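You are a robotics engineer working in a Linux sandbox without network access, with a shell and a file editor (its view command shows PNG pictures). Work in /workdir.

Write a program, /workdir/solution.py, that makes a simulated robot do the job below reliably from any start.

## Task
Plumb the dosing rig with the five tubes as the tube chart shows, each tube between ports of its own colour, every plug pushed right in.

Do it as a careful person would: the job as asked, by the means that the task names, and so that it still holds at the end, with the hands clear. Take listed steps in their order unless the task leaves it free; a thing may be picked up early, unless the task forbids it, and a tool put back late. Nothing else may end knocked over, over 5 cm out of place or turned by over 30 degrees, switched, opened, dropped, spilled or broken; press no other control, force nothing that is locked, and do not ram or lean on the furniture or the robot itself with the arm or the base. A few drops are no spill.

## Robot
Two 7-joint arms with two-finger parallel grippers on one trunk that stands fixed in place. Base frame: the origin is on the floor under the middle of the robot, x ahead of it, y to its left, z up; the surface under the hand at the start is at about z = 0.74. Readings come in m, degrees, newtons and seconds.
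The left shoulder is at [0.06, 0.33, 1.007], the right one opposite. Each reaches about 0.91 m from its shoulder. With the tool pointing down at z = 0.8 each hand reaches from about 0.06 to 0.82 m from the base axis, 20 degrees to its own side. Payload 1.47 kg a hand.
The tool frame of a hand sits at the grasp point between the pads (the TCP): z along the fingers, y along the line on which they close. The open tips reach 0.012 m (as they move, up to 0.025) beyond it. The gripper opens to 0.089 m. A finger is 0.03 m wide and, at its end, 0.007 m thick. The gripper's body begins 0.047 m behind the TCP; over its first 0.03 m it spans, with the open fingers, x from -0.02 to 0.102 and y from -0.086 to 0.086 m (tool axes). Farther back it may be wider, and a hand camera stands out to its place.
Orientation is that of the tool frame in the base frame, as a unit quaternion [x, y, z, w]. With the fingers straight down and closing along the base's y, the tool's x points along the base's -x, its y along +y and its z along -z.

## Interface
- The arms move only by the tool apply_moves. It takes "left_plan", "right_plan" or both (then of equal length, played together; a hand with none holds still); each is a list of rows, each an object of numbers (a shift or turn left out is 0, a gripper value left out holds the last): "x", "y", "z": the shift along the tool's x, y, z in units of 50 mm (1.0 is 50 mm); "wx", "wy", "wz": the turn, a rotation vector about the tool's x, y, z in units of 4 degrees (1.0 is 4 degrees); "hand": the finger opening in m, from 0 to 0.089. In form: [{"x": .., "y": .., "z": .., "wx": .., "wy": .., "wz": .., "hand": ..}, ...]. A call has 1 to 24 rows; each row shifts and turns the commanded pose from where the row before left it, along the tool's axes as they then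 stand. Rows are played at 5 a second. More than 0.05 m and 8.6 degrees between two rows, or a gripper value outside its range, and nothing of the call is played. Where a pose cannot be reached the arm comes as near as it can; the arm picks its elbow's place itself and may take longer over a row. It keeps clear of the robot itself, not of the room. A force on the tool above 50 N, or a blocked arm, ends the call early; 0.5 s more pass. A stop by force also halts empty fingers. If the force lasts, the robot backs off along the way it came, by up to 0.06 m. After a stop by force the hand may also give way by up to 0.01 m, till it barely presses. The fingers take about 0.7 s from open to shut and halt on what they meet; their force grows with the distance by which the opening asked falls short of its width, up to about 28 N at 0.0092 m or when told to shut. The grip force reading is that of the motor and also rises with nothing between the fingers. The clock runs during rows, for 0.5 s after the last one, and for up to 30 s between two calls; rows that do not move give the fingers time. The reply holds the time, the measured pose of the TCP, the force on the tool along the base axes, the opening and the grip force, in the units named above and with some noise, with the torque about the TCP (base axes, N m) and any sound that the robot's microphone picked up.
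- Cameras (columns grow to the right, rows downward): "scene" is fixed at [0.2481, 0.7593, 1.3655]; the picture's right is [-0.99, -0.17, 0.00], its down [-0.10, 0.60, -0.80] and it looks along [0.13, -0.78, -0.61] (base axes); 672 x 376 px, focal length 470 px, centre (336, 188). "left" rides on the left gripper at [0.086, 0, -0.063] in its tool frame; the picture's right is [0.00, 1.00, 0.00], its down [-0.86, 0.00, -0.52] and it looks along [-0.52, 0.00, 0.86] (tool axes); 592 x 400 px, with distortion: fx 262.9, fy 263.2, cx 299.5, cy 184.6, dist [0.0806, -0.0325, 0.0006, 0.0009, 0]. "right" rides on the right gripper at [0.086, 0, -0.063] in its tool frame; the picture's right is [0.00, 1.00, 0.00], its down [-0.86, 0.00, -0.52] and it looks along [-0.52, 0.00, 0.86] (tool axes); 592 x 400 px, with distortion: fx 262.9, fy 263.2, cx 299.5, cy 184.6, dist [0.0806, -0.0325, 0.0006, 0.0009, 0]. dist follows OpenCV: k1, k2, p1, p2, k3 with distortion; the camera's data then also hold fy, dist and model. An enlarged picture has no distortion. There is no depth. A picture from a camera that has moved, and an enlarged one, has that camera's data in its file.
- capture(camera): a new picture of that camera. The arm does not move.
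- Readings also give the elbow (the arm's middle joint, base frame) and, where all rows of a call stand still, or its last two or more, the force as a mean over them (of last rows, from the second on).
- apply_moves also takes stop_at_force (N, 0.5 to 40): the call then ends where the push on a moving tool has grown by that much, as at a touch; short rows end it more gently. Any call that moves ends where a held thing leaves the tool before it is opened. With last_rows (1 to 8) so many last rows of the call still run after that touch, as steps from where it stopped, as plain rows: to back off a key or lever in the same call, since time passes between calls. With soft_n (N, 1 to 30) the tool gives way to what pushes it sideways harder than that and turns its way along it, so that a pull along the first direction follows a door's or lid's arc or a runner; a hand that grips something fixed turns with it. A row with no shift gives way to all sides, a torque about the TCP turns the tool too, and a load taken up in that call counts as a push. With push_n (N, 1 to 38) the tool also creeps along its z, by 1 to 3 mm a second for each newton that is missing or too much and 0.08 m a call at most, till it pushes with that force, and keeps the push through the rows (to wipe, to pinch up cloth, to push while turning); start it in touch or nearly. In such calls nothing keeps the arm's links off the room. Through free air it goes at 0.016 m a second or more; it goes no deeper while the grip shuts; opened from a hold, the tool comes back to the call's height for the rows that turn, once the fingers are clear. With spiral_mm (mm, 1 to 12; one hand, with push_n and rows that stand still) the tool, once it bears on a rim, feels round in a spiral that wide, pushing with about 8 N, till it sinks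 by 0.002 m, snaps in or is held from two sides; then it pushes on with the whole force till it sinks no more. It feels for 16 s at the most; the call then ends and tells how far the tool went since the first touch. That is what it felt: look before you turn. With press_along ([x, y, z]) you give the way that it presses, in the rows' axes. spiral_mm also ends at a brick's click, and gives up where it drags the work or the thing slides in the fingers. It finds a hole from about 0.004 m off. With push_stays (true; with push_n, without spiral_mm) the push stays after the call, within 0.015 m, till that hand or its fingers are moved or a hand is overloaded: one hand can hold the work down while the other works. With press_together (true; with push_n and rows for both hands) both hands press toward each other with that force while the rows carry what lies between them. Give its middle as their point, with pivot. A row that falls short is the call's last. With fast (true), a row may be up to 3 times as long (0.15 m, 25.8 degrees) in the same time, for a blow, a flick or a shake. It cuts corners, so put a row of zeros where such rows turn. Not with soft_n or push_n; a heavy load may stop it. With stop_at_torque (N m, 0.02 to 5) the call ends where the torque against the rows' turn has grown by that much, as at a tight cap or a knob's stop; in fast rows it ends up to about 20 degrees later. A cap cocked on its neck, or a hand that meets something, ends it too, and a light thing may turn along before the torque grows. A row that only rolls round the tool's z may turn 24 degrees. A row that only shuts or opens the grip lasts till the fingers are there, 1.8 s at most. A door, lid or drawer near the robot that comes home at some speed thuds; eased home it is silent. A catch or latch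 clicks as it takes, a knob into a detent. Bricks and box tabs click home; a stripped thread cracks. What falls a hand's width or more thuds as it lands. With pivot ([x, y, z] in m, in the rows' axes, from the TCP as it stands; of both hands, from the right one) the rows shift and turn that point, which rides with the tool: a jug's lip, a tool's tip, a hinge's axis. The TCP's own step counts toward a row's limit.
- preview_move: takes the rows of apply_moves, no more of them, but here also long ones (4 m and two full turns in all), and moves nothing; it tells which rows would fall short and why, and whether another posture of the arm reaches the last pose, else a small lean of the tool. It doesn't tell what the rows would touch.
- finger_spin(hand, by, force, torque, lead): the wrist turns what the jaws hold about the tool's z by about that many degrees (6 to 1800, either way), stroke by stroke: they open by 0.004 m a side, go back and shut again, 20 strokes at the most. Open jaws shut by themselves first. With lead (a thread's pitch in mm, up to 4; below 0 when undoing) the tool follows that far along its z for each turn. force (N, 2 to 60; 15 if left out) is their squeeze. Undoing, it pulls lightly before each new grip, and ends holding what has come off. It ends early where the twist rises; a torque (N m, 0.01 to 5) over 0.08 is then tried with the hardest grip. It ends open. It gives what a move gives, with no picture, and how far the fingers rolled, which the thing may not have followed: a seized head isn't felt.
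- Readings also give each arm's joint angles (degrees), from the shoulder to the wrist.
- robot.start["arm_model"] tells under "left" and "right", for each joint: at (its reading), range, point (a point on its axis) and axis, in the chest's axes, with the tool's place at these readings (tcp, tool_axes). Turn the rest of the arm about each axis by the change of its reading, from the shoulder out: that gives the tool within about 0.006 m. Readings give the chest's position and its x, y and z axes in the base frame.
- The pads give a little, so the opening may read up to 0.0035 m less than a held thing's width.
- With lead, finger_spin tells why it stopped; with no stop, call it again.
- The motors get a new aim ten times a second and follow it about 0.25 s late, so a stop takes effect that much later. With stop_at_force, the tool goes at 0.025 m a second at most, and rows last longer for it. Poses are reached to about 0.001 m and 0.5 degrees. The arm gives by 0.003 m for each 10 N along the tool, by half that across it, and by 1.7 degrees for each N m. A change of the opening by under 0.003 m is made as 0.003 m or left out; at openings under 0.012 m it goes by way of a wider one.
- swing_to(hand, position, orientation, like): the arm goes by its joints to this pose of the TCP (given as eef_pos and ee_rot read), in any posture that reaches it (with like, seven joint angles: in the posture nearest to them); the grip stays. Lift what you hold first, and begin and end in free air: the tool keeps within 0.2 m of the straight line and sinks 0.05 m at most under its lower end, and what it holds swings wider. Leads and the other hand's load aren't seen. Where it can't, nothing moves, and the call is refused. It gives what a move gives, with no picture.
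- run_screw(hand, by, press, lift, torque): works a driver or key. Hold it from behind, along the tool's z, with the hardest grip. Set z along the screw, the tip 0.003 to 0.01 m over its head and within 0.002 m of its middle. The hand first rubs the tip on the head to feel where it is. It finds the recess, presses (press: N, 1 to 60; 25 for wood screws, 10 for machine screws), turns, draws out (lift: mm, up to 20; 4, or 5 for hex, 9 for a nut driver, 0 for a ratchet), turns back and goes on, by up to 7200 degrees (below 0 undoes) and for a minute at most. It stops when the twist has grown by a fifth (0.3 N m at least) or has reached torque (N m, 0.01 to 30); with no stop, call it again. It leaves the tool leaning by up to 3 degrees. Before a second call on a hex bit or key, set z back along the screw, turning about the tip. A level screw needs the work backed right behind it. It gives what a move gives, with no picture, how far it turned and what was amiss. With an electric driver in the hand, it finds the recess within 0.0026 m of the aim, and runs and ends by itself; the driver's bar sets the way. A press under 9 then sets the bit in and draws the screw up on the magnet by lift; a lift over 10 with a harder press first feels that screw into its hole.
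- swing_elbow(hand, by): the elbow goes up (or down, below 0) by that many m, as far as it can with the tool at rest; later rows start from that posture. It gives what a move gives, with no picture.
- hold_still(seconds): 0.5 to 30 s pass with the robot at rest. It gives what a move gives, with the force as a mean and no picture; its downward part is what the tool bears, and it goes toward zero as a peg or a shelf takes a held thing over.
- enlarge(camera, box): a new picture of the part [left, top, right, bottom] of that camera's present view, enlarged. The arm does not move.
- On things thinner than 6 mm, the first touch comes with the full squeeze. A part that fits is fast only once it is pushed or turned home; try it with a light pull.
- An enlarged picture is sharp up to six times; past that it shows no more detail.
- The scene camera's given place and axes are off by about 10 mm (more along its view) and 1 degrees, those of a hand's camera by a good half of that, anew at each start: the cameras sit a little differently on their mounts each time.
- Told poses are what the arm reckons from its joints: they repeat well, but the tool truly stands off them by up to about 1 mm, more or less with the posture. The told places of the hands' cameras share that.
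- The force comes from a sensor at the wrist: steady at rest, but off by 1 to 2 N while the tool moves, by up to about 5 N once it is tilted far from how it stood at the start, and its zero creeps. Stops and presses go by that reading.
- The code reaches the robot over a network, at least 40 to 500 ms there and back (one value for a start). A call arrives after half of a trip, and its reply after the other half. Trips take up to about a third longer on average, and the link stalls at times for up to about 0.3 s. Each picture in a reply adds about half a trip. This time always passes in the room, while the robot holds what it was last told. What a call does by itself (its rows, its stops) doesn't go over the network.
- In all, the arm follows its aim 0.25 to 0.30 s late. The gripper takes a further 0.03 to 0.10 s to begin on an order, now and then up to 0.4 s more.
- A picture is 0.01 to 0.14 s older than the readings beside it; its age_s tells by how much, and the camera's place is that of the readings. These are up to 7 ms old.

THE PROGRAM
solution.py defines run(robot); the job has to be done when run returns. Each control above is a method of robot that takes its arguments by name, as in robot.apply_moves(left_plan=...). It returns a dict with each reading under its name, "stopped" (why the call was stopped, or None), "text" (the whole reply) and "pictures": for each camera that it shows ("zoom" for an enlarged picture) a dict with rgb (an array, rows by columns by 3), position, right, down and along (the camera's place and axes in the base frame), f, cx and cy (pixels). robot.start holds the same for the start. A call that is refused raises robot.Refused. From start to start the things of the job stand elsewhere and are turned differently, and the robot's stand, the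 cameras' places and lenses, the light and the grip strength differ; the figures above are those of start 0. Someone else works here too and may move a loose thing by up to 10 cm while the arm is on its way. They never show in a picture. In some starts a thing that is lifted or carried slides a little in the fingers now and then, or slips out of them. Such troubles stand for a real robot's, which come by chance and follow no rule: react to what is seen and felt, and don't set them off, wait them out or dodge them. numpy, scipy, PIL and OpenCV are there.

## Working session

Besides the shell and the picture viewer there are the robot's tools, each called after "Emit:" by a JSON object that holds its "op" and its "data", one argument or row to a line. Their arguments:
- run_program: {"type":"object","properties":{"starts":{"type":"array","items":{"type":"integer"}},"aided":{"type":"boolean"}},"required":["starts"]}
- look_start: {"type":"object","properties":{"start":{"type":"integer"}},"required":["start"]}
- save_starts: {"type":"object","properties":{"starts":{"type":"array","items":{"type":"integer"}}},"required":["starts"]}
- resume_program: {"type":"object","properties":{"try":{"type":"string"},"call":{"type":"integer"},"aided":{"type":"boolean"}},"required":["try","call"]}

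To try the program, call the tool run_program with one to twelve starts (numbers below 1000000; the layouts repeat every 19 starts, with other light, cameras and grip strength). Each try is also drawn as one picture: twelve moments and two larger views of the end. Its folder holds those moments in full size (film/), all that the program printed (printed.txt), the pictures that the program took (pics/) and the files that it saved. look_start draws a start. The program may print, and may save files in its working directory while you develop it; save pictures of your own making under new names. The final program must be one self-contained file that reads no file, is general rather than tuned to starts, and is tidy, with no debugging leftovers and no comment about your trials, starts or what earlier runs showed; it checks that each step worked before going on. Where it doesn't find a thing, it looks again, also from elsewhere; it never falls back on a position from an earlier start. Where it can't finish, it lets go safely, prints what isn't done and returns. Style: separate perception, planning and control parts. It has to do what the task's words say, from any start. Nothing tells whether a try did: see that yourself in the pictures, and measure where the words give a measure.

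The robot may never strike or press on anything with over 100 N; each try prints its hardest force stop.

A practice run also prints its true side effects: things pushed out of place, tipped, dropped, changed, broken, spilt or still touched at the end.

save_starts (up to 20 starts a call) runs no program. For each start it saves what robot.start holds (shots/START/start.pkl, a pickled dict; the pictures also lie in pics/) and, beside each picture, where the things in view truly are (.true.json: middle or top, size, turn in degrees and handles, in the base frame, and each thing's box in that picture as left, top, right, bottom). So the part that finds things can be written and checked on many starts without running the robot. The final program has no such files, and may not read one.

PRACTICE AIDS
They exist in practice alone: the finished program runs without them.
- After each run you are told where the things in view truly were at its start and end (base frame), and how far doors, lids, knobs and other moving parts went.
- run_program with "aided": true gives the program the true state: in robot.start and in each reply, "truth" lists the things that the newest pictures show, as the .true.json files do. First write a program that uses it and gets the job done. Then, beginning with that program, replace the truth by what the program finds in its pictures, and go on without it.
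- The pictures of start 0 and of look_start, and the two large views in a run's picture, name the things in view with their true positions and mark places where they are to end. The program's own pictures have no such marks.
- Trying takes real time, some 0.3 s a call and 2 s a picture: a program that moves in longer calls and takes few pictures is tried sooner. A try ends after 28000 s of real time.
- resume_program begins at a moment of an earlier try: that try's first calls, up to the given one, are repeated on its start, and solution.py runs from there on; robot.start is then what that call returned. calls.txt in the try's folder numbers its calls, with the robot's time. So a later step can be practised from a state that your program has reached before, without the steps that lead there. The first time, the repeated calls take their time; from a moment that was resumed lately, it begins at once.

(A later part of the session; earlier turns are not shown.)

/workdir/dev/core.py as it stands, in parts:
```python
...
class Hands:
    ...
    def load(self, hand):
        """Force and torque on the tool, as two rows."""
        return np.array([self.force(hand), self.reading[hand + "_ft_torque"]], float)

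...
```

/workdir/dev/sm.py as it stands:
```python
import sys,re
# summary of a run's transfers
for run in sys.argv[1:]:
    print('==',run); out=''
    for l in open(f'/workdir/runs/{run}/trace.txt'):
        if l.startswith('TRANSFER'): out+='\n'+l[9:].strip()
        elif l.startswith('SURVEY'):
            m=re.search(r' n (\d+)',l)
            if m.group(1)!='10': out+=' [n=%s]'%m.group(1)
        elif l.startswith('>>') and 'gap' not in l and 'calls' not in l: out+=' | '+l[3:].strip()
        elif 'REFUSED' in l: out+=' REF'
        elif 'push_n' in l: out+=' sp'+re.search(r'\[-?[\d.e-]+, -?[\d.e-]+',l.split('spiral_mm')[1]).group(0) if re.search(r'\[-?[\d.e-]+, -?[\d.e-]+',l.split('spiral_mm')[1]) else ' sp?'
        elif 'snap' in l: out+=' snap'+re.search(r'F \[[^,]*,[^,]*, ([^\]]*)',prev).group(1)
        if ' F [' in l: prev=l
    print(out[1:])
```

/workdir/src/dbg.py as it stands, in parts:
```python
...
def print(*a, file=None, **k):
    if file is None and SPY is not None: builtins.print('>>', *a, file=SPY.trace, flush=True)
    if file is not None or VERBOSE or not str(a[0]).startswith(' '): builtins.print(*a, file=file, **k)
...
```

```bash
cd /workdir && python3 dev/sm.py 027_start27 027_start34; grep -n "gap" runs/027_start34/trace.txt | tail -14; python3 - <<'E'
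import pickle
L=pickle.load(open('/workdir/runs/027_start34/log.pkl','rb'))
for t in L[-1]['truth']: print(t)
E
```

```text
== 027_start27
l b [-0.14 -0.31  0.01] dip 0 -> 3 cost 1.8 grip 0.3 sl 84 d4.9 o34 az -36 (0, 0) sp[0.0001, -0.0006 snap15.4
r b [-0.09  0.21  0.01] dip 22 -> 1 cost 0.8 grip 0.5 sl 84 d3.9 o34 az 0 (0, 0) sp[-0.0006, -0.0001 snap24.4
l g [-0.23 -0.15  0.01] dip -1 -> 6 cost 2.3 grip 0.5 sl 80 d3.8 o34 az -36 (0, 0) sp[-0.0011, -0.0004 snap23.1
r g [-0.1   0.08  0.02] dip 31 -> 4 cost 0.8 grip 0.0 sl 84 d8.6 o34 az 0 (0, 0) sp[-0.0003, -0.0011
l b [-0.09 -0.2   0.01] dip -2 -> 7 cost 2.2 grip 0.6 sl 80 d3.4 o34 az -24 (0, 1) sp[-0.0027, -0.0009 snap17.7
r b [-0.13  0.02  0.02] dip 30 -> 5 cost 0.7 grip 0.0 sl 84 d8.6 o34 az 0 (0, 0) sp[0.0004, 0.0002 snap14.1
l y [-0.09 -0.08  0.01] dip -2 -> 9 cost 5.9 grip 0.8 sl 84 d4.9 o25 az 0 (2, 3) sp[-0.0005, 0.0003 snap19.6
r g [-0.26 -0.06  0.01] dip -1 -> 2 cost 5.1 grip 1.1 sl 89 d6.1 o34 az -24 (0, 2) sp[0.0003, 0.0005 snap14.3
r g [-0.11  0.25  0.02] dip 31 -> 0 cost 1.2 grip 0.1 sl 84 d8.6 o34 az -24 (0, 1) sp[0.0014, -0.0005 snap14.3
l y [-0.03 -0.1   0.02] dip 46 -> None cost 6.0 grip 5.8 sl 89 d0.3 o21 az 0
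l y [-0.05 -0.1   0.02] dip 28 -> 8 cost 2.8 grip 2.5 sl 80 d4.9 o25 az 0 (0, 0) sp[0.0004, -0.0007 snap12.8 | all ten plugs are home
== 027_start34
r g [-0.19  0.11  0.01] dip -1 -> 4 cost 2.0 grip 0.3 sl 84 d4.5 o34 az 36 (0, 0) sp[-0.0009, 0.0001 snap25.0
l g [-0.14 -0.19  0.02] dip 30 -> 6 cost 0.5 grip 0.0 sl 80 d9.6 o34 az -12 (0, 0) sp[-0.0004, 0.0001 snap16.4
l b [-0.16 -0.27  0.01] dip -1 -> 7 cost 2.3 grip 0.6 sl 80 d3.6 o34 az -24 (0, 1) sp[0.0001, -0.0006 snap25.8
r b [-0.13  0.01  0.02] dip 33 -> 5 cost 0.7 grip 0.0 sl 84 d8.6 o34 az 0 (0, 0) sp[-0.0011, -0.0007 snap21.4
l g [-0.15 -0.1   0.01] dip -1 -> 2 cost 2.0 grip 0.3 sl 84 d5.0 o34 az -36 (0, 0) sp[0.0002, -0.0009 snap14.8
r g [-0.09  0.27  0.02] dip 26 -> 0 cost 0.4 grip 0.1 sl 84 d8.6 o34 az 0 (0, 0) sp[-0.0006, -0.0006 snap21.0
r b [-0.09 -0.2   0.01] dip 0 -> 3 cost 2.4 grip 0.3 sl 84 d4.9 o34 az -12 (0, 1) | setback: the plug slipped out of the fingers
r b [-0.09 -0.22  0.01] dip -2 -> 3 cost 2.4 grip 0.3 sl 84 d4.8 o34 az -12 (0, 1) sp[-0.0007, 0.0017 snap20.9
r b [-0.13  0.2   0.02] dip 31 -> 1 cost 0.3 grip 0.0 sl 84 d8.6 o34 az 0 (0, 0) sp[-0.0002, 0.0004 snap16.0
l y [-0.11 -0.11  0.01] dip -3 -> 9 cost 5.4 grip 0.3 sl 84 d4.5 o34 az 0 (2, 3) sp[-0.0005, -0.0003 snap21.6
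r y [-0.03 -0.12  0.02] dip 53 -> None cost 3.7 grip 3.6 sl 89 d1.3 o34 az 0
l y [-0.11 -0.16  0.02] dip 25 -> 8 cost 0.7 grip 0.0 sl 80 d9.6 o34 az -12 (0, 0) sp[-0.0006, 0.0006 snap17.2 | all ten plugs are home
673:>>    gap 3 -0.00023036973772616598
758:>>    gap 1 -0.0006108945935622279
852:>>    gap 9 0.00028346149674995935
977:>>    gap 8 -6.090606921838049e-05
994:>>    gap 0 -0.00017254739330041513
997:>>    gap 1 -0.0002276593316961062
1000:>>    gap 2 0.0009773651219702195
1005:>>    gap 3 0.0003141098600566439
1008:>>    gap 4 0.00023924220084081682
1011:>>    gap 5 -4.527176020807655e-05
1018:>>    gap 6 -0.00013120157852564152
1021:>>    gap 7 8.345991925218232e-05
1024:>>    gap 8 -0.0001531042686273576
1027:>>    gap 9 0.00020688808770719103
{'name': 'green tube', 'centre': [0.54, -0.034, 0.882], 'corners': [[0.528, 0.025, 0.828], [0.543, -0.077, 0.845], [0.543, -0.077, 0.851], [0.529, 0.023, 0.85]], 'top_z': 0.935}
{'name': 'green tube plug', 'centre': [0.528, 0.024, 0.806], 'size': [0.015, 0.015, 0.048], 'yaw': -47.0, 'tilt': 0, 'foot_top_z': [0.782, 0.83]}
{'name': 'green tube plug', 'centre': [0.542, -0.075, 0.79], 'size': [0.015, 0.015, 0.048], 'yaw': 151.0, 'tilt': 1, 'foot_top_z': [0.766, 0.814]}
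{'name': 'blue tube', 'centre': [0.533, 0.126, 0.894], 'corners': [[0.528, 0.183, 0.866], [0.527, 0.066, 0.828], [0.531, 0.067, 0.856], [0.528, 0.183, 0.877]], 'top_z': 0.942}
{'name': 'blue tube plug', 'centre': [0.529, 0.18, 0.816], 'size': [0.015, 0.015, 0.048], 'yaw': 83.0, 'tilt': 2, 'foot_top_z': [0.792, 0.84]}
{'name': 'blue tube plug', 'centre': [0.528, 0.066, 0.806], 'size': [0.015, 0.015, 0.048], 'yaw': -165.0, 'tilt': 1, 'foot_top_z': [0.782, 0.83]}
{'name': 'green tube', 'centre': [0.535, 0.186, 0.89], 'corners': [[0.529, 0.255, 0.838], [0.527, 0.108, 0.829], [0.529, 0.108, 0.845], [0.533, 0.254, 0.871]], 'top_z': 0.932}
{'name': 'green tube plug', 'centre': [0.53, 0.255, 0.816], 'size': [0.015, 0.015, 0.048], 'yaw': 13.0, 'tilt': 1, 'foot_top_z': [0.792, 0.84]}
{'name': 'green tube plug', 'centre': [0.528, 0.108, 0.807], 'size': [0.015, 0.015, 0.048], 'yaw': -142.0, 'tilt': 1, 'foot_top_z': [0.783, 0.831]}
{'name': 'blue tube', 'centre': [0.54, -0.063, 0.882], 'corners': [[0.526, -0.015, 0.861], [0.542, -0.115, 0.812], [0.546, -0.113, 0.845], [0.527, -0.015, 0.872]], 'top_z': 0.934}
{'name': 'blue tube plug', 'centre': [0.528, -0.018, 0.806], 'size': [0.015, 0.015, 0.048], 'yaw': 87.0, 'tilt': 1, 'foot_top_z': [0.782, 0.83]}
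{'name': 'blue tube plug', 'centre': [0.542, -0.115, 0.79], 'size': [0.015, 0.015, 0.048], 'yaw': -150.0, 'tilt': 0, 'foot_top_z': [0.766, 0.814]}
{'name': 'yellow tube', 'centre': [0.545, -0.18, 0.89], 'corners': [[0.534, -0.245, 0.852], [0.536, -0.245, 0.874], [0.544, -0.137, 0.91], [0.544, -0.137, 0.904]], 'top_z': 0.935}
{'name': 'yellow tube plug', 'centre': [0.542, -0.154, 0.79], 'size': [0.015, 0.015, 0.048], 'yaw': 48.0, 'tilt': 1, 'foot_top_z': [0.766, 0.814]}
{'name': 'yellow tube plug', 'centre': [0.534, -0.245, 0.83], 'size': [0.015, 0.015, 0.048], 'yaw': -179.0, 'tilt': 1, 'foot_top_z': [0.806, 0.854]}
{'name': 'red carpet specimen', 'centre': [0.405, -0.48, 0.757], 'size': [0.1, 0.044, 0.01], 'yaw': -88.0, 'tilt': 0, 'foot_top_z': [0.752, 0.762]}
```

View /workdir/runs/027_start34/film.png

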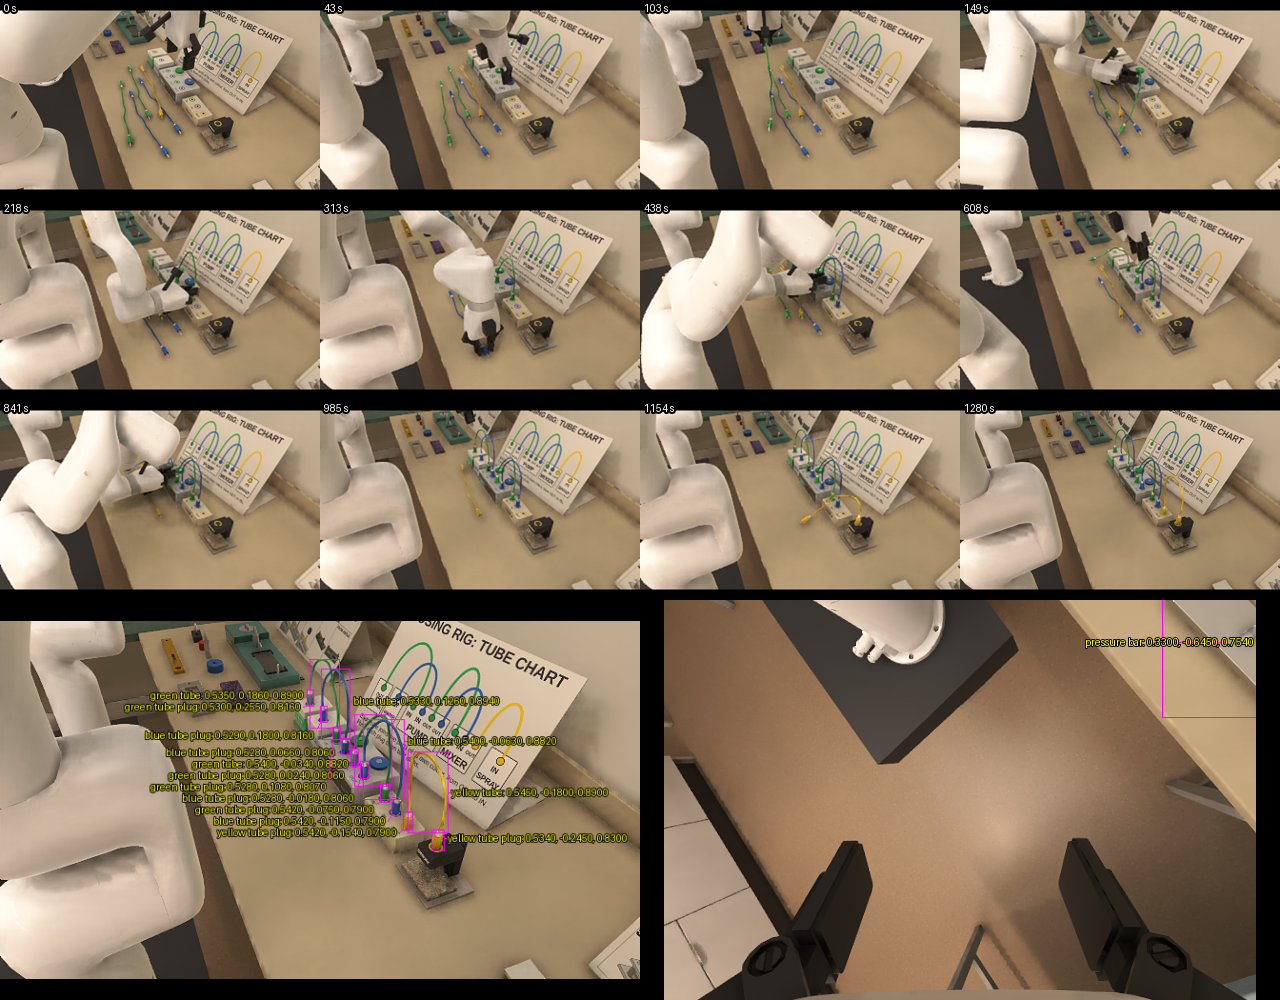

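```bash
cd /workdir && n=$(grep -n "gap 2 " runs/027_start34/trace.txt | head -1 | cut -d: -f1); sed -n "$((n-16)),$((n+1))p" runs/027_start34/trace.txt | cut -c1-260; grep -n "gap 2 " runs/027_start34/trace.txt; python3 - <<'E'
import pickle,glob,numpy as np,collections
# truth z history of plugs standing in ports
ports=np.array([(0.002,0.210,0.066),(0.002,0.135,0.066),(0,0.063,0.056),(0,0.021,0.056),(0,-0.021,0.056),(0,-0.063,0.056),(0.014,-0.12,0.04),(0.014,-0.16,0.04),(0.014,-0.2,0.04),(0.006,-0.29,0.08)])+[0.528,0.045,0.75]
L=pickle.load(open('/workdir/runs/027_start34/log.pkl','rb'))
h=[]
for e in L:
    for t in e['truth'] or []:
        if t['name'].endswith('plug') and np.linalg.norm(np.array(t['centre'])-ports[2])<0.012: h.append((e['n'],t['centre'][2],t['foot_top_z']))
print(h[:3],h[-3:], collections.Counter(x[1] for x in h))
E
```

```text
     fit m0.87 moved [ 4.1  3.2 -6.3] 0.2 deg axis [ 0.007  0.002 -1.   ] truth [0.6 1.6 0.3]
     fit m0.87 moved [-0.5 -0.2 -6.3] 0.0 deg axis [ 0.005  0.001 -1.   ] truth [0.4 1.4 0.6]
     fit m0.88 moved [-5.  -3.5 -6.5] 0.3 deg axis [ 0.001 -0.002 -1.   ] truth [0.1 1.2 1.1]
     ring [-0.5  0.3  0. ]
248 apply l t 546.0 w722+2.4 [0.5108, 0.0954, 0.8347] q [73, 40, -18, 119, -80, 78, 156] F [0.5, -3.5, 2.4] o 0.0149  
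249 hold_ l t 547.3 w724+1.1 [0.5108, 0.0956, 0.8347] q [73, 40, -18, 119, -80, 78, 156] F [0.3, -3.2, 1.8] M [-0.14, 0.25, 0.44] o 0.0149  
250 apply l t 549.5 w725+2.6 [0.5114, 0.0961, 0.8252] q [72, 42, -18, 118, -80, 78, 158] F [0.5, -3.2, 2.5] o 0.0149 {'stop_at_force': 2.5} ["stopped in row 6 (left hand): touch lies on the row's line, as far along as the tool got"]
251 apply l t 557.0 w728+10.3 [0.5117, 0.0949, 0.8182] q [72, 44, -17, 116, -79, 80, 157] F [-0.2, -2.9, 3.5] o 0.0149 {'push_n': 10, 'spiral_mm': 5} ['the left : [0.0002, -0.0009, -0.0045]', 'stopped in row 3 (left hand): it sank and bears again, or is held f
252 apply l t 558.5 w738+2.0 [0.5117, 0.095, 0.8182] q [72, 44, -17, 116, -78, 80, 157] F [-3.3, -2.1, 11.8] M [-0.05, 0.24, 0.46] o 0.0149  
253 apply l t 560.0 w740+1.8 [0.5116, 0.0951, 0.8177] q [72, 44, -17, 116, -79, 80, 157] F [-2.3, -2.7, 14.8] M [-0.03, 0.16, 0.43] o 0.0149  
254 apply l t 561.4 w742+1.7 [0.5115, 0.0955, 0.8143] q [72, 44, -17, 116, -79, 79, 158] F [1.7, -3.9, 10.3] M [-0.12, 0.15, 0.4] o 0.0149  ['heard: snap']
255 apply l t 563.1 w744+2.0 [0.5115, 0.0956, 0.8143] q [72, 44, -17, 116, -79, 79, 158] F [0.3, -3.1, 2.5] o 0.0257  
256 apply l t 564.2 w746+1.3 [0.5107, 0.0959, 0.8163] q [72, 44, -17, 117, -79, 79, 157] F [0.5, -3.1, 2.3] o 0.0257  
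257 apply l t 565.9 w747+1.4 [0.4868, 0.0782, 0.8199] q [74, 43, -15, 117, -76, 82, 157] F [0.8, -2.9, 2.3] o 0.0257  
258 enlarge {'camera': 'left', 'box': [200, 150, 401, 286]} view 53
     fit m0.69 moved [-0.1  0.2 -2.7] 0.0 deg axis [ 0.    -0.001 -1.   ] truth [1.1 1.5 0.7]
>>    gap 2 0.00033120065437020063
259 apply l t 568.3 w749+1.2 [0.4671, 0.0622, 0.8256] q [76, 42, -14, 116, -74, 84, 156] F [0.2, -2.9, 2.3] o 0.0257 {'stop_at_force': 8} 
448:>>    gap 2 0.00033120065437020063
1000:>>    gap 2 0.0009773651219702195
[(258, 0.807, [0.783, 0.831]), (264, 0.807, [0.783, 0.831]), (266, 0.807, [0.783, 0.831])] [(596, 0.807, [0.783, 0.831]), (597, 0.807, [0.783, 0.831]), (598, 0.807, [0.783, 0.831])] Counter({0.807: 72})
```

```bash
cd /workdir && python3 - <<'E'
import pickle,glob,numpy as np,collections,re
ports=np.array([(0.002,0.210,0.066),(0.002,0.135,0.066),(0,0.063,0.056),(0,0.021,0.056),(0,-0.021,0.056),(0,-0.063,0.056),(0.014,-0.12,0.04),(0.014,-0.16,0.04),(0.014,-0.2,0.04),(0.006,-0.29,0.08)])+[0.528,0.045,0.75]
C=collections.Counter(); G=collections.defaultdict(list)
for d in sorted(glob.glob('runs/02[3-7]_start*')):
    try: L=pickle.load(open(d+'/log.pkl','rb'))
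    except Exception as e: continue
    z={}
    for e in L:
        for t in e['truth'] or []:
            if t['name'].endswith('plug'):
                dd=np.linalg.norm(np.array(t['centre'])-ports,axis=1); k=dd.argmin()
                if dd[k]<0.012: z[k]=round((t['centre'][2]-ports[k,2])*1e3)
    g=collections.defaultdict(list)
    for l in open(d+'/trace.txt'):
        m=re.match(r'>>\s+gap (\d) (\S+)',l)
        if m and m.group(2)!='None': g[int(m.group(1))].append(float(m.group(2))*1e3)
    for k in z:
        C[z[k]]+=1
        if g[k]: G[z[k]].append(g[k][-1])
        if z[k]!=0: print(d,k,z[k],np.round(g[k],2))
print(C)
for k in G: print(k,len(G[k]),np.percentile(G[k],[0,1,5,50,95,99,100]).round(2))
E
```

```text
runs/023_start1 9 1 [0.02]
runs/024_start8 9 1 [-0.07  1.36  1.36]
runs/025_start20 9 1 [-0.33  0.51]
runs/026_start34 7 1 [0.29 0.75]
runs/027_start34 2 1 [0.33 0.98]
Counter({0: 93, 1: 5})
1 5 [0.02 0.04 0.12 0.75 1.28 1.35 1.36]
0 87 [-0.75 -0.7  -0.57 -0.08  0.47  0.79  1.36]
```

```bash
cd /workdir && python3 - <<'E'
import pickle,glob,numpy as np,collections,re
ports=np.array([(0.002,0.210,0.066),(0.002,0.135,0.066),(0,0.063,0.056),(0,0.021,0.056),(0,-0.021,0.056),(0,-0.063,0.056),(0.014,-0.12,0.04),(0.014,-0.16,0.04),(0.014,-0.2,0.04),(0.006,-0.29,0.08)])+[0.528,0.045,0.75]
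rows=[]
for d in sorted(glob.glob('runs/02[3-7]_start*')):
    try: L=pickle.load(open(d+'/log.pkl','rb'))
    except Exception as e: continue
    byn={e['n']:e for e in L}
    lines=open(d+'/trace.txt').read().split('\n')
    tare=None; pushes=[]; lastn=None
    for l in lines:
        m=re.match(r'(\d+) (\w+)',l)
        if m:
            lastn=int(m.group(1))
            F=re.search(r'F (\[.*?\])',l)
            if m.group(2)=='hold_': tare=np.array(eval(F.group(1))); pushes=[]
            elif ' M [' in l and tare is not None: pushes.append((np.array(eval(F.group(1)))-tare,'snap' in l))
            elif 'snap' in l and tare is not None: pushes.append((np.array(eval(F.group(1)))-tare,True))
        m=re.match(r'>>\s+gap (\d) (\S+)',l)
        if m and pushes and lastn in byn:
            k=int(m.group(1)); zs=[t['centre'][2]-ports[k,2] for t in byn[lastn]['truth'] or [] if t['name'].endswith('plug') and np.linalg.norm(np.array(t['centre'])-ports[k])<0.012]
            if zs: rows.append((d[5:],k,round(zs[0]*1e3),pushes[-1][0][2],pushes[-1][1],np.hypot(*pushes[-1][0][:2])))
            pushes=[]
print(len(rows))
for r in rows:
    if r[2]!=0: print(r)
f=np.array([r[3] for r in rows if r[2]==0 and r[4]]); print(np.percentile(f,[0,5,10,25,50,75,100]))
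for lo,hi in ((-5,4),(4,6),(6,8),(8,10),(10,14),(14,20),(20,50)):
    print(lo,hi,collections.Counter(r[2] for r in rows if lo<=r[3]<hi and r[4]))
print('no snap',collections.Counter(r[2] for r in rows if not r[4]))
E
```

```text
80
('024_start15', 9, 3, np.float64(0.30000000000000004), False, np.float64(0.5830951894845301))
('026_start34', 7, 1, np.float64(14.999999999999998), True, np.float64(1.252996408614167))
('027_start34', 2, 1, np.float64(8.5), True, np.float64(1.5652475842498526))
[ 1.1   8.46  9.86 11.7  14.2  17.3  22.1 ]
-5 4 Counter({0: 1})
4 6 Counter()
6 8 Counter()
8 10 Counter({0: 8, 1: 1})
10 14 Counter({0: 28})
14 20 Counter({0: 34, 1: 1})
20 50 Counter({0: 6})
no snap Counter({3: 1})
```

```bash
cd /workdir && python3 - <<'E'
import pickle,glob,numpy as np,collections,re,itertools
ports=np.array([(0.002,0.210,0.066),(0.002,0.135,0.066),(0,0.063,0.056),(0,0.021,0.056),(0,-0.021,0.056),(0,-0.063,0.056),(0.014,-0.12,0.04),(0.014,-0.16,0.04),(0.014,-0.2,0.04),(0.006,-0.29,0.08)])+[0.528,0.045,0.75]
for d,k in (('023_start1',9),('024_start8',9),('025_start20',9),('026_start34',7),('027_start34',2)):
    L=pickle.load(open('runs/'+d+'/log.pkl','rb'))
    h=[]
    for e in L:
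        for t in e['truth'] or []:
            if t['name'].endswith('plug') and np.linalg.norm(np.array(t['centre'])-ports[k])<0.012: h.append((e['n'],t['centre'][2],t['tilt']))
    print(d,k,[(key,[x[0] for x in g][::100]) for key,g in itertools.groupby(h,key=lambda x:x[1:])])
E
for r in 026_start34:7 024_start8:9 025_start20:9; do d=${r%:*}; k=${r#*:}; n=$(grep -n "gap $k " runs/$d/trace.txt | head -1 | cut -d: -f1); echo == $r; sed -n "$((n-10)),$((n))p" runs/$d/trace.txt | cut -c1-200; done
```

```text
023_start1 9 [((0.831, 0), [146])]
024_start8 9 [((0.83, 1), [599]), ((0.831, 0), [649])]
025_start20 9 [((0.831, 1), [219])]
026_start34 7 [((0.791, 2), [160]), ((0.791, 1), [190])]
027_start34 2 [((0.807, 1), [258])]
== 026_start34:7
152 apply l t 335.4 w443+1.9 [0.5194, -0.1245, 0.8023] q [66, 59, 0, 82, -86, 84, 142] F [1.2, -3.6, 12.9] M [-0.02, 0.1, 0.35] o 0.0149  
153 apply l t 336.9 w445+1.0 [0.5194, -0.1246, 0.8022] q [66, 60, 0, 82, -86, 85, 142] F [-0.1, -2.4, 16.0] M [0.04, 0.07, 0.38] o 0.0149  
154 apply l t 338.4 w446+1.7 [0.5196, -0.1247, 0.8022] q [66, 60, 0, 82, -86, 84, 142] F [-0.7, -2.0, 17.5] M [0.07, 0.02, 0.39] o 0.0149  
155 apply l t 339.8 w447+1.9 [0.5196, -0.125, 0.8015] q [66, 60, 0, 81, -86, 85, 142] F [-2.2, -0.9, 20.4] M [0.12, 0.04, 0.44] o 0.0149  
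156 apply l t 341.3 w449+1.6 [0.5197, -0.1247, 0.7982] q [66, 60, 0, 81, -85, 84, 141] F [1.0, -3.5, 16.9] M [0.1, 0.01, 0.38] o 0.0149  ['heard: snap']
157 apply l t 342.9 w451+1.7 [0.5196, -0.1248, 0.7982] q [66, 60, 0, 81, -85, 84, 141] F [0.5, -3.0, 2.5] o 0.0257  
158 apply l t 343.9 w453+0.7 [0.518, -0.1224, 0.7985] q [66, 59, 1, 83, -85, 84, 141] F [2.1, -3.7, 5.8] o 0.0257  
159 apply l t 345.6 w453+0.9 [0.489, -0.1346, 0.8018] q [68, 58, 2, 83, -83, 86, 141] F [0.2, -2.5, 2.1] o 0.0257  
160 enlarge {'camera': 'left', 'box': [206, 131, 407, 267]} view 35
     fit m0.67 moved [-0.   0.1 -2.7] 0.0 deg axis [-0.     0.001 -1.   ] truth [1.3 1.3 0.7]
>>    gap 7 0.0002897059038852179
== 024_start8:9
591 apply r t 1005.9 w1055+3.5 [0.5209, -0.2603, 0.8457] q [43, 45, -59, 147, 129, 113, -154] F [0.6, 0.8, 1.4] o 0.0148 {'push_n': 10, 'spiral_mm': 5} ['the right : [-0.0003, -0.0005, -0.005]', 'stop
592 apply r t 1007.2 w1059+1.3 [0.5207, -0.2606, 0.8454] q [42, 45, -59, 147, 129, 114, -154] F [-3.0, -0.2, 9.6] M [0.12, 0.01, 0.06] o 0.0148  ['stops so far: 2, the hardest at 57 N']
593 apply r t 1008.4 w1060+1.1 [0.5205, -0.2604, 0.845] q [42, 45, -58, 147, 129, 115, -154] F [-1.6, -0.4, 12.9] M [0.13, -0.06, 0.07] o 0.0148  ['stops so far: 2, the hardest at 57 N']
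594 apply r t 1009.7 w1061+1.0 [0.5204, -0.2605, 0.8445] q [41, 46, -58, 147, 129, 115, -154] F [-2.6, -0.5, 15.8] M [0.15, -0.06, 0.05] o 0.0148  ['stops so far: 2, the hardest at 57 N']
595 apply r t 1010.9 w1062+1.0 [0.5203, -0.2604, 0.8443] q [41, 46, -58, 147, 130, 116, -155] F [-1.8, -0.6, 18.5] M [0.21, -0.13, 0.04] o 0.0148  ['stops so far: 2, the hardest at 57 N']
596 apply r t 1012.2 w1063+1.2 [0.5207, -0.2603, 0.8402] q [41, 46, -57, 147, 130, 115, -155] F [3.4, 1.1, 12.5] M [0.11, -0.16, -0.03] o 0.0148  ['heard: snap', 'stops so far: 2, the hardest at 57 N'
597 apply r t 1013.7 w1064+1.2 [0.5207, -0.2604, 0.8402] q [41, 46, -57, 147, 130, 115, -155] F [0.3, -0.1, 0.2] o 0.0257  ['stops so far: 2, the hardest at 57 N']
598 apply r t 1015.1 w1065+0.8 [0.4985, -0.2833, 0.8385] q [38, 47, -60, 149, 125, 119, -157] F [0.6, -0.1, 0.4] o 0.0257  ['stops so far: 2, the hardest at 57 N']
599 enlarge {'camera': 'right', 'box': [209, 138, 404, 270]} view 119
     fit m0.69 moved [-0.1  0.1 -3.1] 0.0 deg axis [-0.001  0.001 -1.   ] truth [0.4 0.3 0.1]
>>    gap 9 -7.160088508795237e-05
== 025_start20:9
182 apply r t 348.4 w380+1.4 [0.5211, -0.361, 0.844] q [-10, 32, -25, 136, 100, 98, -163] F [-2.9, -0.6, 9.0] M [0.11, -0.01, 0.15] o 0.0147  
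183 apply r t 349.9 w381+1.0 [0.5209, -0.361, 0.8439] q [-11, 32, -25, 136, 100, 98, -163] F [-1.9, -0.4, 12.5] M [0.16, -0.08, 0.14] o 0.0147  
184 apply r t 351.1 w382+1.3 [0.5207, -0.3606, 0.8435] q [-10, 32, -25, 136, 100, 97, -163] F [-2.7, -1.7, 14.7] M [0.15, -0.07, 0.14] o 0.0147  
185 apply r t 352.4 w383+1.1 [0.5206, -0.3607, 0.8431] q [-11, 32, -25, 136, 100, 98, -164] F [-1.5, -1.0, 18.2] M [0.23, -0.14, 0.16] o 0.0147  
186 apply r t 353.6 w384+1.3 [0.5207, -0.3605, 0.8391] q [-10, 32, -25, 136, 101, 97, -164] F [2.7, -0.7, 13.5] M [0.16, -0.21, 0.13] o 0.0147  ['heard: snap']
187 apply r t 355.1 w386+1.0 [0.5207, -0.3605, 0.8391] q [-10, 32, -25, 136, 101, 97, -164] F [0.5, -0.9, -0.2] o 0.0255  
188 apply r t 356.0 w387+0.4 [0.5177, -0.3604, 0.8415] q [-10, 31, -25, 137, 100, 96, -163] F [0.4, -0.6, -0.3] o 0.0255  
189 apply r t 357.4 w387+0.7 [0.4984, -0.3832, 0.8453] q [-13, 30, -28, 137, 96, 98, -163] F [0.8, -0.8, -0.2] o 0.0255  
190 enlarge {'camera': 'right', 'box': [203, 156, 388, 281]} view 44
     fit m0.71 moved [-0.1  0.1 -3.3] 0.3 deg axis [-0.004  0.003 -1.   ] truth [0.4 1.3 0.3]
>>    gap 9 -0.0003285299297780542
```

```bash
cd /workdir && python3 - <<'E'
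import pickle,glob,numpy as np,collections,re,itertools
ports=np.array([(0.002,0.210,0.066),(0.002,0.135,0.066),(0,0.063,0.056),(0,0.021,0.056),(0,-0.021,0.056),(0,-0.063,0.056),(0.014,-0.12,0.04),(0.014,-0.16,0.04),(0.014,-0.2,0.04),(0.006,-0.29,0.08)])+[0.528,0.045,0.75]
C=collections.Counter()
for d in sorted(glob.glob('runs/0*_start*')):
    try: L=pickle.load(open(d+'/log.pkl','rb'))
    except Exception as e: continue
    z={}
    for e in L:
        if not isinstance(e,dict): continue
        for t in e.get('truth') or []:
            if t['name'].endswith('plug'):
                dd=np.linalg.norm(np.array(t['centre'])-ports,axis=1); k=dd.argmin()
                if dd[k]<0.004: z[k]=(t.get('tilt'),round((t['foot_top_z'][0]+0.024-ports[k,2])*1e3),round((t['centre'][2]-ports[k,2])*1e3),round((t['foot_top_z'][1]-0.024-ports[k,2])*1e3))
    for k in z: C[z[k]]+=1
for k in sorted(C): print(k,C[k])
E
ls runs/027_start34; tail -5 runs/027_start34/printed.txt; grep -n -i "home\|seated\|latch" runs/027_start34/calls.txt | head
```

```text
(0, 0, 0, 0) 6
(0, 1, 1, 1) 1
(1, 0, 0, 0) 41
(1, 0, 0, 1) 1
(1, 1, 1, 1) 2
(2, 0, 0, 0) 7
calls.txt
film
film.png
log.pkl
pics
printed.txt
solution.py
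start.pkl
surveys.pkl
trace.txt
setback: the plug slipped out of the fingers
all ten plugs are home
calls 601 wall 1504 cpu 164
```

```bash
cd /workdir && cat dev/e8.py; sed -n 250,262p runs/027_start34/calls.txt | cut -c1-150; grep -n "SURVEY" runs/027_start34/trace.txt; cat dev/ld.py
```

```text
def run(robot):
    s=robot.start
    h=min(HANDS,key=lambda h:s[h+'_opening'])
    hands=Hands.__new__(Hands); hands.robot=robot; hands.reading=s
    p0,R0=hands.pose(h)
    def truth():
        tr=robot.capture(camera=h)['truth']; t=min([t for t in tr if 'tube plug' in t['name']],key=lambda t:np.linalg.norm(t['centre']-p0)); return t['centre'],t['tilt'],t['yaw']
    T=truth(); print(h,p0,T)
    bore=np.array(T[0])-0.018*UP
    hands.slide(h,p0+0.014*UP,step=0.004)
    r=hands.call('hold_still',seconds=0.6); F0=hands.force(h); M0=np.array(r[h+'_ft_torque']); print('zero',F0,M0,truth())
    hands.slide(h,p0,R0,step=0.003)
    r=hands.call('hold_still',seconds=0.6)
    for k in range(1,16):
        p,R=hands.pose(h); F=hands.force(h)-F0; M=np.array(r[h+'_ft_torque'])-M0+np.cross(p-bore,F)
        print(k,((p-p0)*1e3).round(1),np.degrees(turn_of(R@R0.T)).round(1),F.round(1),M.round(2),'SNAP' if hands.heard('snap') else '',r['stopped'] or '')
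        if F[2]>36 or hands.heard('snap'): break
        shift=-0.002*UP+F*[1,1,0]*0.0003; spin=M*[1,1,0]*4.0
        row=dict(zip(('x','y','z','wx','wy','wz'),map(float,np.r_[R.T@shift/0.05,R.T@spin/4])))
        r=hands.call('apply_moves',**{h+'_plan':[row,{},{},{}]},pivot=(R.T@(bore-p)).tolist())
    print(truth())
250 549.5 s apply_moves
251 557.0 s apply_moves
252 558.5 s apply_moves
253 560.0 s apply_moves
254 561.4 s apply_moves
255 563.1 s apply_moves
256 564.2 s apply_moves
257 565.9 s apply_moves
258 566.1 s enlarge
259 568.3 s apply_moves
260 574.9 s apply_moves
261 576.1 s swing_to
262 579.2 s swing_to
29:SURVEY 0 [5, 6, 11, 12] n 10 in []
120:SURVEY 1 [18, 19, 20, 21] n 10 in [4]
202:SURVEY 2 [27, 28, 29, 30] n 10 in [4, 6]
295:SURVEY 3 [36, 37, 38, 39] n 10 in [4, 6, 7]
376:SURVEY 4 [45, 46, 47, 48] n 10 in [4, 5, 6, 7]
462:SURVEY 5 [54, 55, 56, 57] n 10 in [2, 4, 5, 6, 7]
553:SURVEY 6 [63, 64, 65, 66] n 10 in [0, 2, 4, 5, 6, 7]
597:SURVEY 7 [69, 70, 71, 72] n 10 in [0, 2, 4, 5, 6, 7]
687:SURVEY 8 [78, 79, 80, 81] n 10 in [0, 2, 3, 4, 5, 6, 7]
772:SURVEY 9 [87, 88, 89, 90] n 10 in [0, 1, 2, 3, 4, 5, 6, 7]
867:SURVEY 10 [96, 97, 98, 99] n 10 in [0, 1, 2, 3, 4, 5, 6, 7, 9]
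907:SURVEY 11 [102, 103, 104, 105] n 10 in [0, 1, 2, 3, 4, 5, 6, 7, 9]
1028:SURVEY 12 [111, 112, 113, 114] n 10 in [0, 1, 2, 3, 4, 5, 6, 7, 8, 9]
import sys,pickle,numpy as np,cv2,json,glob,time,os
sys.path.insert(0,'/workdir/dev')
import core
from core import *
np.set_printoptions(precision=4,suppress=True,linewidth=220)
def load(run):
    L=pickle.load(open(f'/workdir/runs/{run}/log.pkl','rb'))
    for e in L: e['pic']['rgb']=cv2.imdecode(e['pic']['rgb'],1)
    return L
def start_of(n): return pickle.load(open(f'/workdir/shots/{n}/start.pkl','rb'))
def gains_of(n):
    st=start_of(n); return {h:colour_gains(View(st['pictures'][h],h,0.0887)) for h in HANDS}
def view(e,gains=None,rig=None):
    h=e['cam']
    return View(e['pic'],h,e['read'][h+'_opening'],e['gains'] if 'gains' in e else gains[h] if gains else 1.0,e['mount'] if 'mount' in e else rig.mounts[h] if rig else np.zeros(6))
def views(L,gains=None,rig=None): return [view(e,gains,rig) for e in L]
def big(v,S=2): return cv2.resize(v.rgb[:,:,::-1],None,fx=S,fy=S,interpolation=cv2.INTER_CUBIC)
def px(v,P,S): return np.round((v.project(P)+0.5)*S-0.5).astype(np.int32)
def draw_plug(v,p,img=None,S=2,col=(255,0,255)):
    if img is None: img=big(v,S)
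    along,radius,angle,_,_,lo,hi=CONTOUR
    sight=unit(v.position-p.centre); lat=unit(np.cross(p.axis,sight)); c=p.axis@sight
    P=p.centre+along[:,None]*p.axis+radius[:,None]*(np.sin(angle)[:,None]*lat+np.cos(angle)[:,None]*np.cross(lat,p.axis))
    for u in px(v,P[(c>=lo)&(c<=hi)],S): cv2.circle(img,tuple(u.tolist()),1,col,-1)
    cv2.circle(img,tuple(px(v,p.at(SPIGOT_END),S).tolist()),2,(0,0,255),-1)
    if p.tube is not None:
        for k,u in enumerate(px(v,p.tube,S)): cv2.circle(img,tuple(u.tolist()),1,(0,0,255) if p.covered is not None and p.covered[k] else (255,255,255),-1)
    return img
def tool(e):
    h=e['cam']; return np.array(e['read'][h+'_eef_pos']),Rotation.from_quat(e['read'][h+'_ee_rot']).as_matrix()
def start_for(run):
    f=f'/workdir/runs/{run}/start.pkl'
    return pickle.load(open(f,'rb')) if os.path.exists(f) else start_of(int(run.split('start')[1])%19)
```

```bash
cd /workdir && cat src/p2.py
```

```text
# ======================================================================================
# Planning
# ======================================================================================

ARMS_APART = 0.215                                      # the robot keeps its arms' lines this far apart
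REACHED = 0.001                                         # a pose that is missed by less counts as reached
PARKED = np.radians([-90, -5, 0, 110, 0, 105, 0])
MAST = np.array([[-0.085, 0.0, 0.74], [-0.085, 0.0, 1.9]])


def camera_pose(eye, target, picture_down):
    """Tool pose that puts the hand's camera at `eye`, looking at `target`."""
    along = unit(np.asarray(target) - eye)
    right = unit(np.cross(picture_down, along))
    axes = np.array([right, np.cross(along, right), along]).T @ CAMERA_AXES.T
    return eye - axes @ CAMERA_PLACE, axes


class Arm:
    """Kinematics of one arm. Joint vectors come in stacks of shape (n, 7)."""

    BALL_RADII = np.array([0.07, 0.07, 0.065, 0.065, 0.07, 0.06, 0.06, 0.07, 0.075, 0.07,
                           0.05, 0.047, 0.062, 0.068, 0.04, 0.035])
    HOUSINGS = np.array([0.0] * 4 + [0.025] * 6 + [0.01] + [0.0] * 5)       # motors that stick out of the balls
    FIRST_WRIST_BALL = 9

    def __init__(self, start, hand):
        model = start["arm_model"][hand]
        chest, origin = np.array(start["chest axes"]).T, np.array(start["chest position"])
        self.zero = np.radians(model["at"])
        self.limits = np.radians(model["range"])
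        self.points = np.array(model["point"]) @ chest.T + origin
        self.axes = unit(np.array(model["axis"]) @ chest.T)
        self.tcp = chest @ model["tcp"] + origin
        self.tool = Rotation.from_matrix(chest @ np.array(model["tool_axes"]).T).as_matrix()
        self.cross = np.cross(np.eye(3), self.axes[:, None])
        self.easy = self.limits + np.radians([[30, -30]])
        self.easy[:4] = np.radians([(-90, 90), (-42, 70), (-70, 70), (55, 150)])

    def frames(self, q):
        """TCP, tool axes, and each joint's point and axis."""
        rotation, shift = np.tile(np.eye(3), (len(q), 1, 1)), np.zeros((len(q), 3))
        points, axes = [], []
        for point, axis, cross, angle in zip(self.points, self.axes, self.cross, (q - self.zero).T):
            points.append(rotation @ point + shift)
            axes.append(rotation @ axis)
            angle = angle[:, None, None]
            rotation = rotation @ (np.eye(3) + np.sin(angle) * cross + (1 - np.cos(angle)) * (cross @ cross))
            shift = points[-1] - rotation @ point
        return rotation @ self.tcp + shift, rotation @ self.tool, np.stack(points, 1), np.stack(axes, 1)

    def strain(self, q):
        """How awkward postures are, and the gradient of that."""
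        over = (q - np.clip(q, self.easy[:, 0], self.easy[:, 1])) / 0.35
        pull = np.array([0.05, 0.03, 0.3, 0.0, 0.02, 0.0, 0.0])
        straight = 0.7 * np.exp(-(q[:, 5] / 0.35) ** 2)
        gradient = 2 * over / 0.35 + 2 * pull * q
        gradient[:, 5] -= 2 * straight * q[:, 5] / 0.35 ** 2
        return (over ** 2 + pull * q ** 2).sum(1) + straight, gradient

    def solve(self, position, axes, seed, steps=12, ease=0.0, loose=np.zeros((1, 3))):
        """Postures near the seeds for tool poses, and by how much they miss them.

        A turn about the axes `loose` is left free. With `ease` the arm uses its freedom to seek comfort.
        """
        q = np.array(seed, float)
        low, high = self.limits[:, 0] + 0.06, self.limits[:, 1] - 0.06
        weight = 0.25 * (np.eye(3) - loose[:, :, None] * loose[:, None])
        for step in range(steps + 1):
            tcp, tool, points, joints = self.frames(q)
            error = np.c_[position - tcp, (turn_of(axes @ tool.transpose(0, 2, 1))[:, None] @ weight)[:, 0]]
            if step == steps:
                break
            jacobian = np.concatenate([np.cross(joints, tcp[:, None] - points), joints @ weight], 2)
            jacobian *= ((q > low) & (q < high))[:, :, None]
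            inverse = jacobian @ np.linalg.inv(jacobian.transpose(0, 2, 1) @ jacobian + 5e-5 * np.eye(6))
            change = np.einsum("nij,nj->ni", inverse, error)
            if ease and step < steps - 2:
                wish = -ease * self.strain(q)[1]
                wish -= np.einsum("nij,nkj,nk->ni", inverse, jacobian, wish)
                change += wish / np.maximum(np.abs(wish).max(1, keepdims=True) / 0.08, 1.0)
            change /= np.maximum(np.abs(change).max(1, keepdims=True) / 0.4, 1.0)
            q = np.clip(q + change, low, high)
        return q, np.linalg.norm(error, axis=1)

    def bones(self, q):
        """The arm as a line: foot, shoulder, elbow, wrist, flange and TCP."""
        tcp, _, points, _ = self.frames(q)
        return np.stack([points[:, 0] - 0.27 * UP, *(points[:, k] for k in (0, 3, 4, 6)), tcp], 1)

    def balls(self, q):
        """Centres of the balls that stand for the arm, from the base to the fingers."""
        tcp, tool, points, axes = self.frames(q)
        shoulder, upper, elbow, wrist = points[:, 0], points[:, 2], points[:, 3], points[:, 4]
        forearm = axes[:, 4] * np.sign(np.sum(axes[:, 4] * (wrist - elbow), 1, keepdims=True))
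        links = [shoulder - 0.15 * UP, shoulder, 0.65 * shoulder + 0.35 * upper,
                 0.3 * shoulder + 0.7 * upper, elbow]
        links += [wrist - back * forearm for back in (0.30, 0.22, 0.14, 0.07, 0.0)]
        hand = [(0, 0, -0.255), (0, 0, -0.17), (0, 0, -0.105), (0, 0, -0.055), (0, 0, -0.005),
                (0.096, 0, -0.072)]
        return np.stack(links + [tcp + tool @ np.array(p) for p in hand], 1)


def segment_distance(points, ends):
    """Distance of points (..., 3) to each of some segments (n, 2, 3)."""
    start, span = ends[:, 0], ends[:, 1] - ends[:, 0]
    offset = points[..., None, :] - start
    along = np.clip((offset * span).sum(-1) / np.maximum((span * span).sum(-1), 1e-12), 0, 1)
    return np.linalg.norm(offset - along[..., None] * span, axis=-1)


class Room:
    """What an arm has to keep clear of."""

    def __init__(self, arms):
        self.arms = arms
        self.rig = None
        self.gaps = {}                          # for each filled port, how far its plug stands out
        self.plugs = []
        self.tubes = np.zeros((0, 3))           # points along the tubes

    def show(self, plugs):
        self.plugs = plugs
        self.tubes = np.vstack([np.zeros((0, 3))] + [plug.tube for k, plug in enumerate(plugs)
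                                                     if plug.tube is not None and plug.partner not in plugs[:k]])

    def without(self, plug):
        """The room with a plug's whole tube taken away."""
        room = Room(self.arms)
        room.rig, room.gaps = self.rig, self.gaps
        room.show([other for other in self.plugs if other not in (plug, plug.partner)])
        return room

    def bodies(self, but):
        """The plugs, but for some, as segments."""
        return np.array([MAST] + [plug.at([COLLAR_END + 0.004, SPIGOT_END - 0.006])
                                  for plug in self.plugs if plug not in but])

    def standing(self, but):
        """The plugs in the ports, but for one port, as segments that take in the tube's stiff start."""
        return np.array([MAST] + [plug.at([COLLAR_END - 0.01, BODY_HALF]) for plug in self.plugs
                                  if plug.port not in (None, but)])

    def solid_distance(self, points):
        """Distance of points to the bench and the rig."""
        if self.rig is None:
            return points[..., 2] - TABLE_Z - 0.11 - 0.2 * (points[..., 0] > 0.64)
        return np.minimum(points[..., 2] - TABLE_Z, self.rig.distance(points))

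    def arm_clearance(self, hand, q, other_q):
        """Least gap between the links and the room, the mast, the arm's base or the other arm."""
        arm = self.arms[hand]
        balls, radii, wrist = arm.balls(q), Arm.BALL_RADII, Arm.FIRST_WRIST_BALL
        gaps = [self.solid_distance(balls[:, 4:wrist + 3]) - (radii + Arm.HOUSINGS)[4:wrist + 3],
                segment_distance(balls[:, 2:], MAST[None])[..., 0] - radii[2:] - 0.04]
        own = np.linalg.norm(balls[:, wrist:, None] - balls[:, None, :4], axis=-1) - radii[wrist:, None] - radii[:4]
        bones = arm.bones(q)
        middles = np.concatenate([bones[:, 2:], (bones[:, 2:-1] + bones[:, 3:]) / 2], 1)
        other = self.arms[other_hand(hand)].bones(other_q[None])[0]
        gaps += [own.reshape(len(q), -1),
                 segment_distance(middles, np.stack([other[:-1], other[1:]], 1)).min(2) - ARMS_APART]
        return np.concatenate(gaps, 1).min(1)

    def hand_clearance(self, hand, q, opening):
        """Least gap, less a margin, between a hand and the bench, the rig or the tubes."""
        arm = self.arms[hand]
        tcp, tool = arm.frames(q)[:2]
        skin = tcp[:, None] + hand_outline(opening)[::5] @ tool.transpose(0, 2, 1)
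        gap = self.solid_distance(skin).min(1) - 0.015
        if self.gaps:
            gap = np.minimum(gap, self.rig.distance(skin, ARCHES).min(1))
        raised = self.tubes[self.tubes[:, 2] > TABLE_Z + 0.03]
        if len(raised):
            reach = np.linalg.norm(arm.balls(q)[:, -6:, None] - raised, axis=-1).min(2)
            gap = np.minimum(gap, (reach - Arm.BALL_RADII[-6:]).min(1))
        return gap

    def free_clearance(self, hand, q, other_q, opening):
        return np.minimum(self.arm_clearance(hand, q, other_q), self.hand_clearance(hand, q, opening))


def other_hand(hand):
    return HANDS[1 - HANDS.index(hand)]


def is_parked(q):
    return np.abs(q - PARKED)[:6].max() < 0.3


SEEDS = np.radians([(j1, 10, j3, 120, j5, 65, j7) for j1, j3 in ((10, 0), (60, 0), (60, -40), (10, 40))
                    for j5 in (0, -100, 100) for j7 in (-140, -50, 50, 140)])


def plan_posture(room, hand, poses, q_now, other_q, opening):
    """The most comfortable free posture for one of some (position, axes, cost), or None."""
    arm, seeds = room.arms[hand], np.vstack([q_now, SEEDS])
    positions, axes, cost = (np.repeat(np.array(part), len(seeds), axis=0) for part in zip(*poses))
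    q, miss = arm.solve(positions, axes, np.tile(seeds, (len(poses), 1)), steps=36, ease=0.3)
    gap = room.free_clearance(hand, q, other_q, opening)
    cost = cost + arm.strain(q)[0] + 0.08 * np.abs(q - q_now).sum(1) + 30 * np.clip(0.03 - gap, 0, None)
    cost[(miss > REACHED) | (gap < 0.0)] = np.inf
    return q[np.argmin(cost)] if np.isfinite(cost.min()) else None


def in_free_air(room, hand, q, other_q, opening):
    """The posture itself, or one with the hand lifted and drawn back if it is down among things."""
    arm = room.arms[hand]
    tcp, tool = arm.frames(q[None])[:2]
    shifts = np.array([(-back, 0.0, up) for back in (0.0, 0.03, 0.07) for up in (0.05, 0.10, 0.16)])
    found, miss = arm.solve(tcp + shifts, tool, np.tile(q, (len(shifts), 1)), 10, 0.1)
    options = np.vstack([q, found])
    worth = (np.minimum(room.free_clearance(hand, options, other_q, opening), 0.03)
             - np.r_[0.0, 0.005 + 0.04 * np.linalg.norm(shifts, axis=1) + miss]
             - 0.004 * np.abs(options - q).max(1))
    return options[np.argmax(worth)]


def plan_escape(room, hand, q, other_q, opening, wanted):
    """A tool pose close by that brings a cramped arm nearer to a wanted clearance, or None."""
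    arm = room.arms[hand]
    tcp, tool = arm.frames(q[None])[:2]
    steps = np.vstack([np.zeros(6), np.eye(6), -np.eye(6)]) * np.repeat([0.025, 0.12], 3)
    positions, axes = tcp + steps[:, :3], turn(steps[:, 3:]) @ tool
    options, miss = arm.solve(positions, axes, np.tile(q, (len(steps), 1)), 10)
    gap, hand_gap = room.arm_clearance(hand, options, other_q), room.hand_clearance(hand, options, opening)
    allowed = (miss < REACHED) & (hand_gap > min(hand_gap[0], 0.0) - 0.006)
    k = np.argmax(np.where(allowed, gap - 0.002 * steps.any(1), -np.inf))
    return (positions[k], axes[k]) if k and gap[0] < wanted else None


def plan_route(room, hand, q_from, q_to, other_q, opening):
    """Postures to swing through so that the arm stays clear, or None."""
    leave, arrive = (in_free_air(room, hand, q, other_q, opening) for q in (q_from, q_to))
    vias = plan_crossing(room, hand, leave, arrive, other_q, opening)
    if vias is None:
        return None
    route = [q_from, leave, *vias, arrive, q_to]
    return [q for last, q in zip(route, route[1:]) if not np.array_equal(last, q)]


def plan_crossing(room, hand, q_from, q_to, other_q, opening):
    """The postures, if any, by which to go between two in free air. None if there is no way."""
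    def gaps(starts, ends, count):
        share = np.linspace(0, 1, count)[:, None, None]
        q = (starts * (1 - share) + ends * share).reshape(-1, 7)
        return room.free_clearance(hand, q, other_q, opening).reshape(count, -1).min(0)

    needed = min(0.01, room.free_clearance(hand, np.array([q_from, q_to]), other_q, opening).min() - 0.003)
    if gaps(q_from, q_to, 24)[0] >= needed:
        return []
    arm, random = room.arms[hand], np.random.default_rng(0)
    for spread in (0.2, 0.35, 0.5, 0.8):
        share = random.uniform(0.05, 0.95, (60, 1))
        vias = q_from * (1 - share) + q_to * share + random.normal(0, spread, (60, 7))
        vias[:, 1] -= spread
        vias = np.clip(vias, arm.easy[:, 0] - 0.2, arm.easy[:, 1] + 0.2)
        vias = vias[room.free_clearance(hand, vias, other_q, opening) > 0.02]
        length = np.linalg.norm(vias - q_from, axis=1) + np.linalg.norm(vias - q_to, axis=1)
        for via in vias[np.argsort(length)][:25]:
            if gaps(np.array([q_from, via]), np.array([via, q_to]), 20).min() >= needed:
                return [via]
    return None
```

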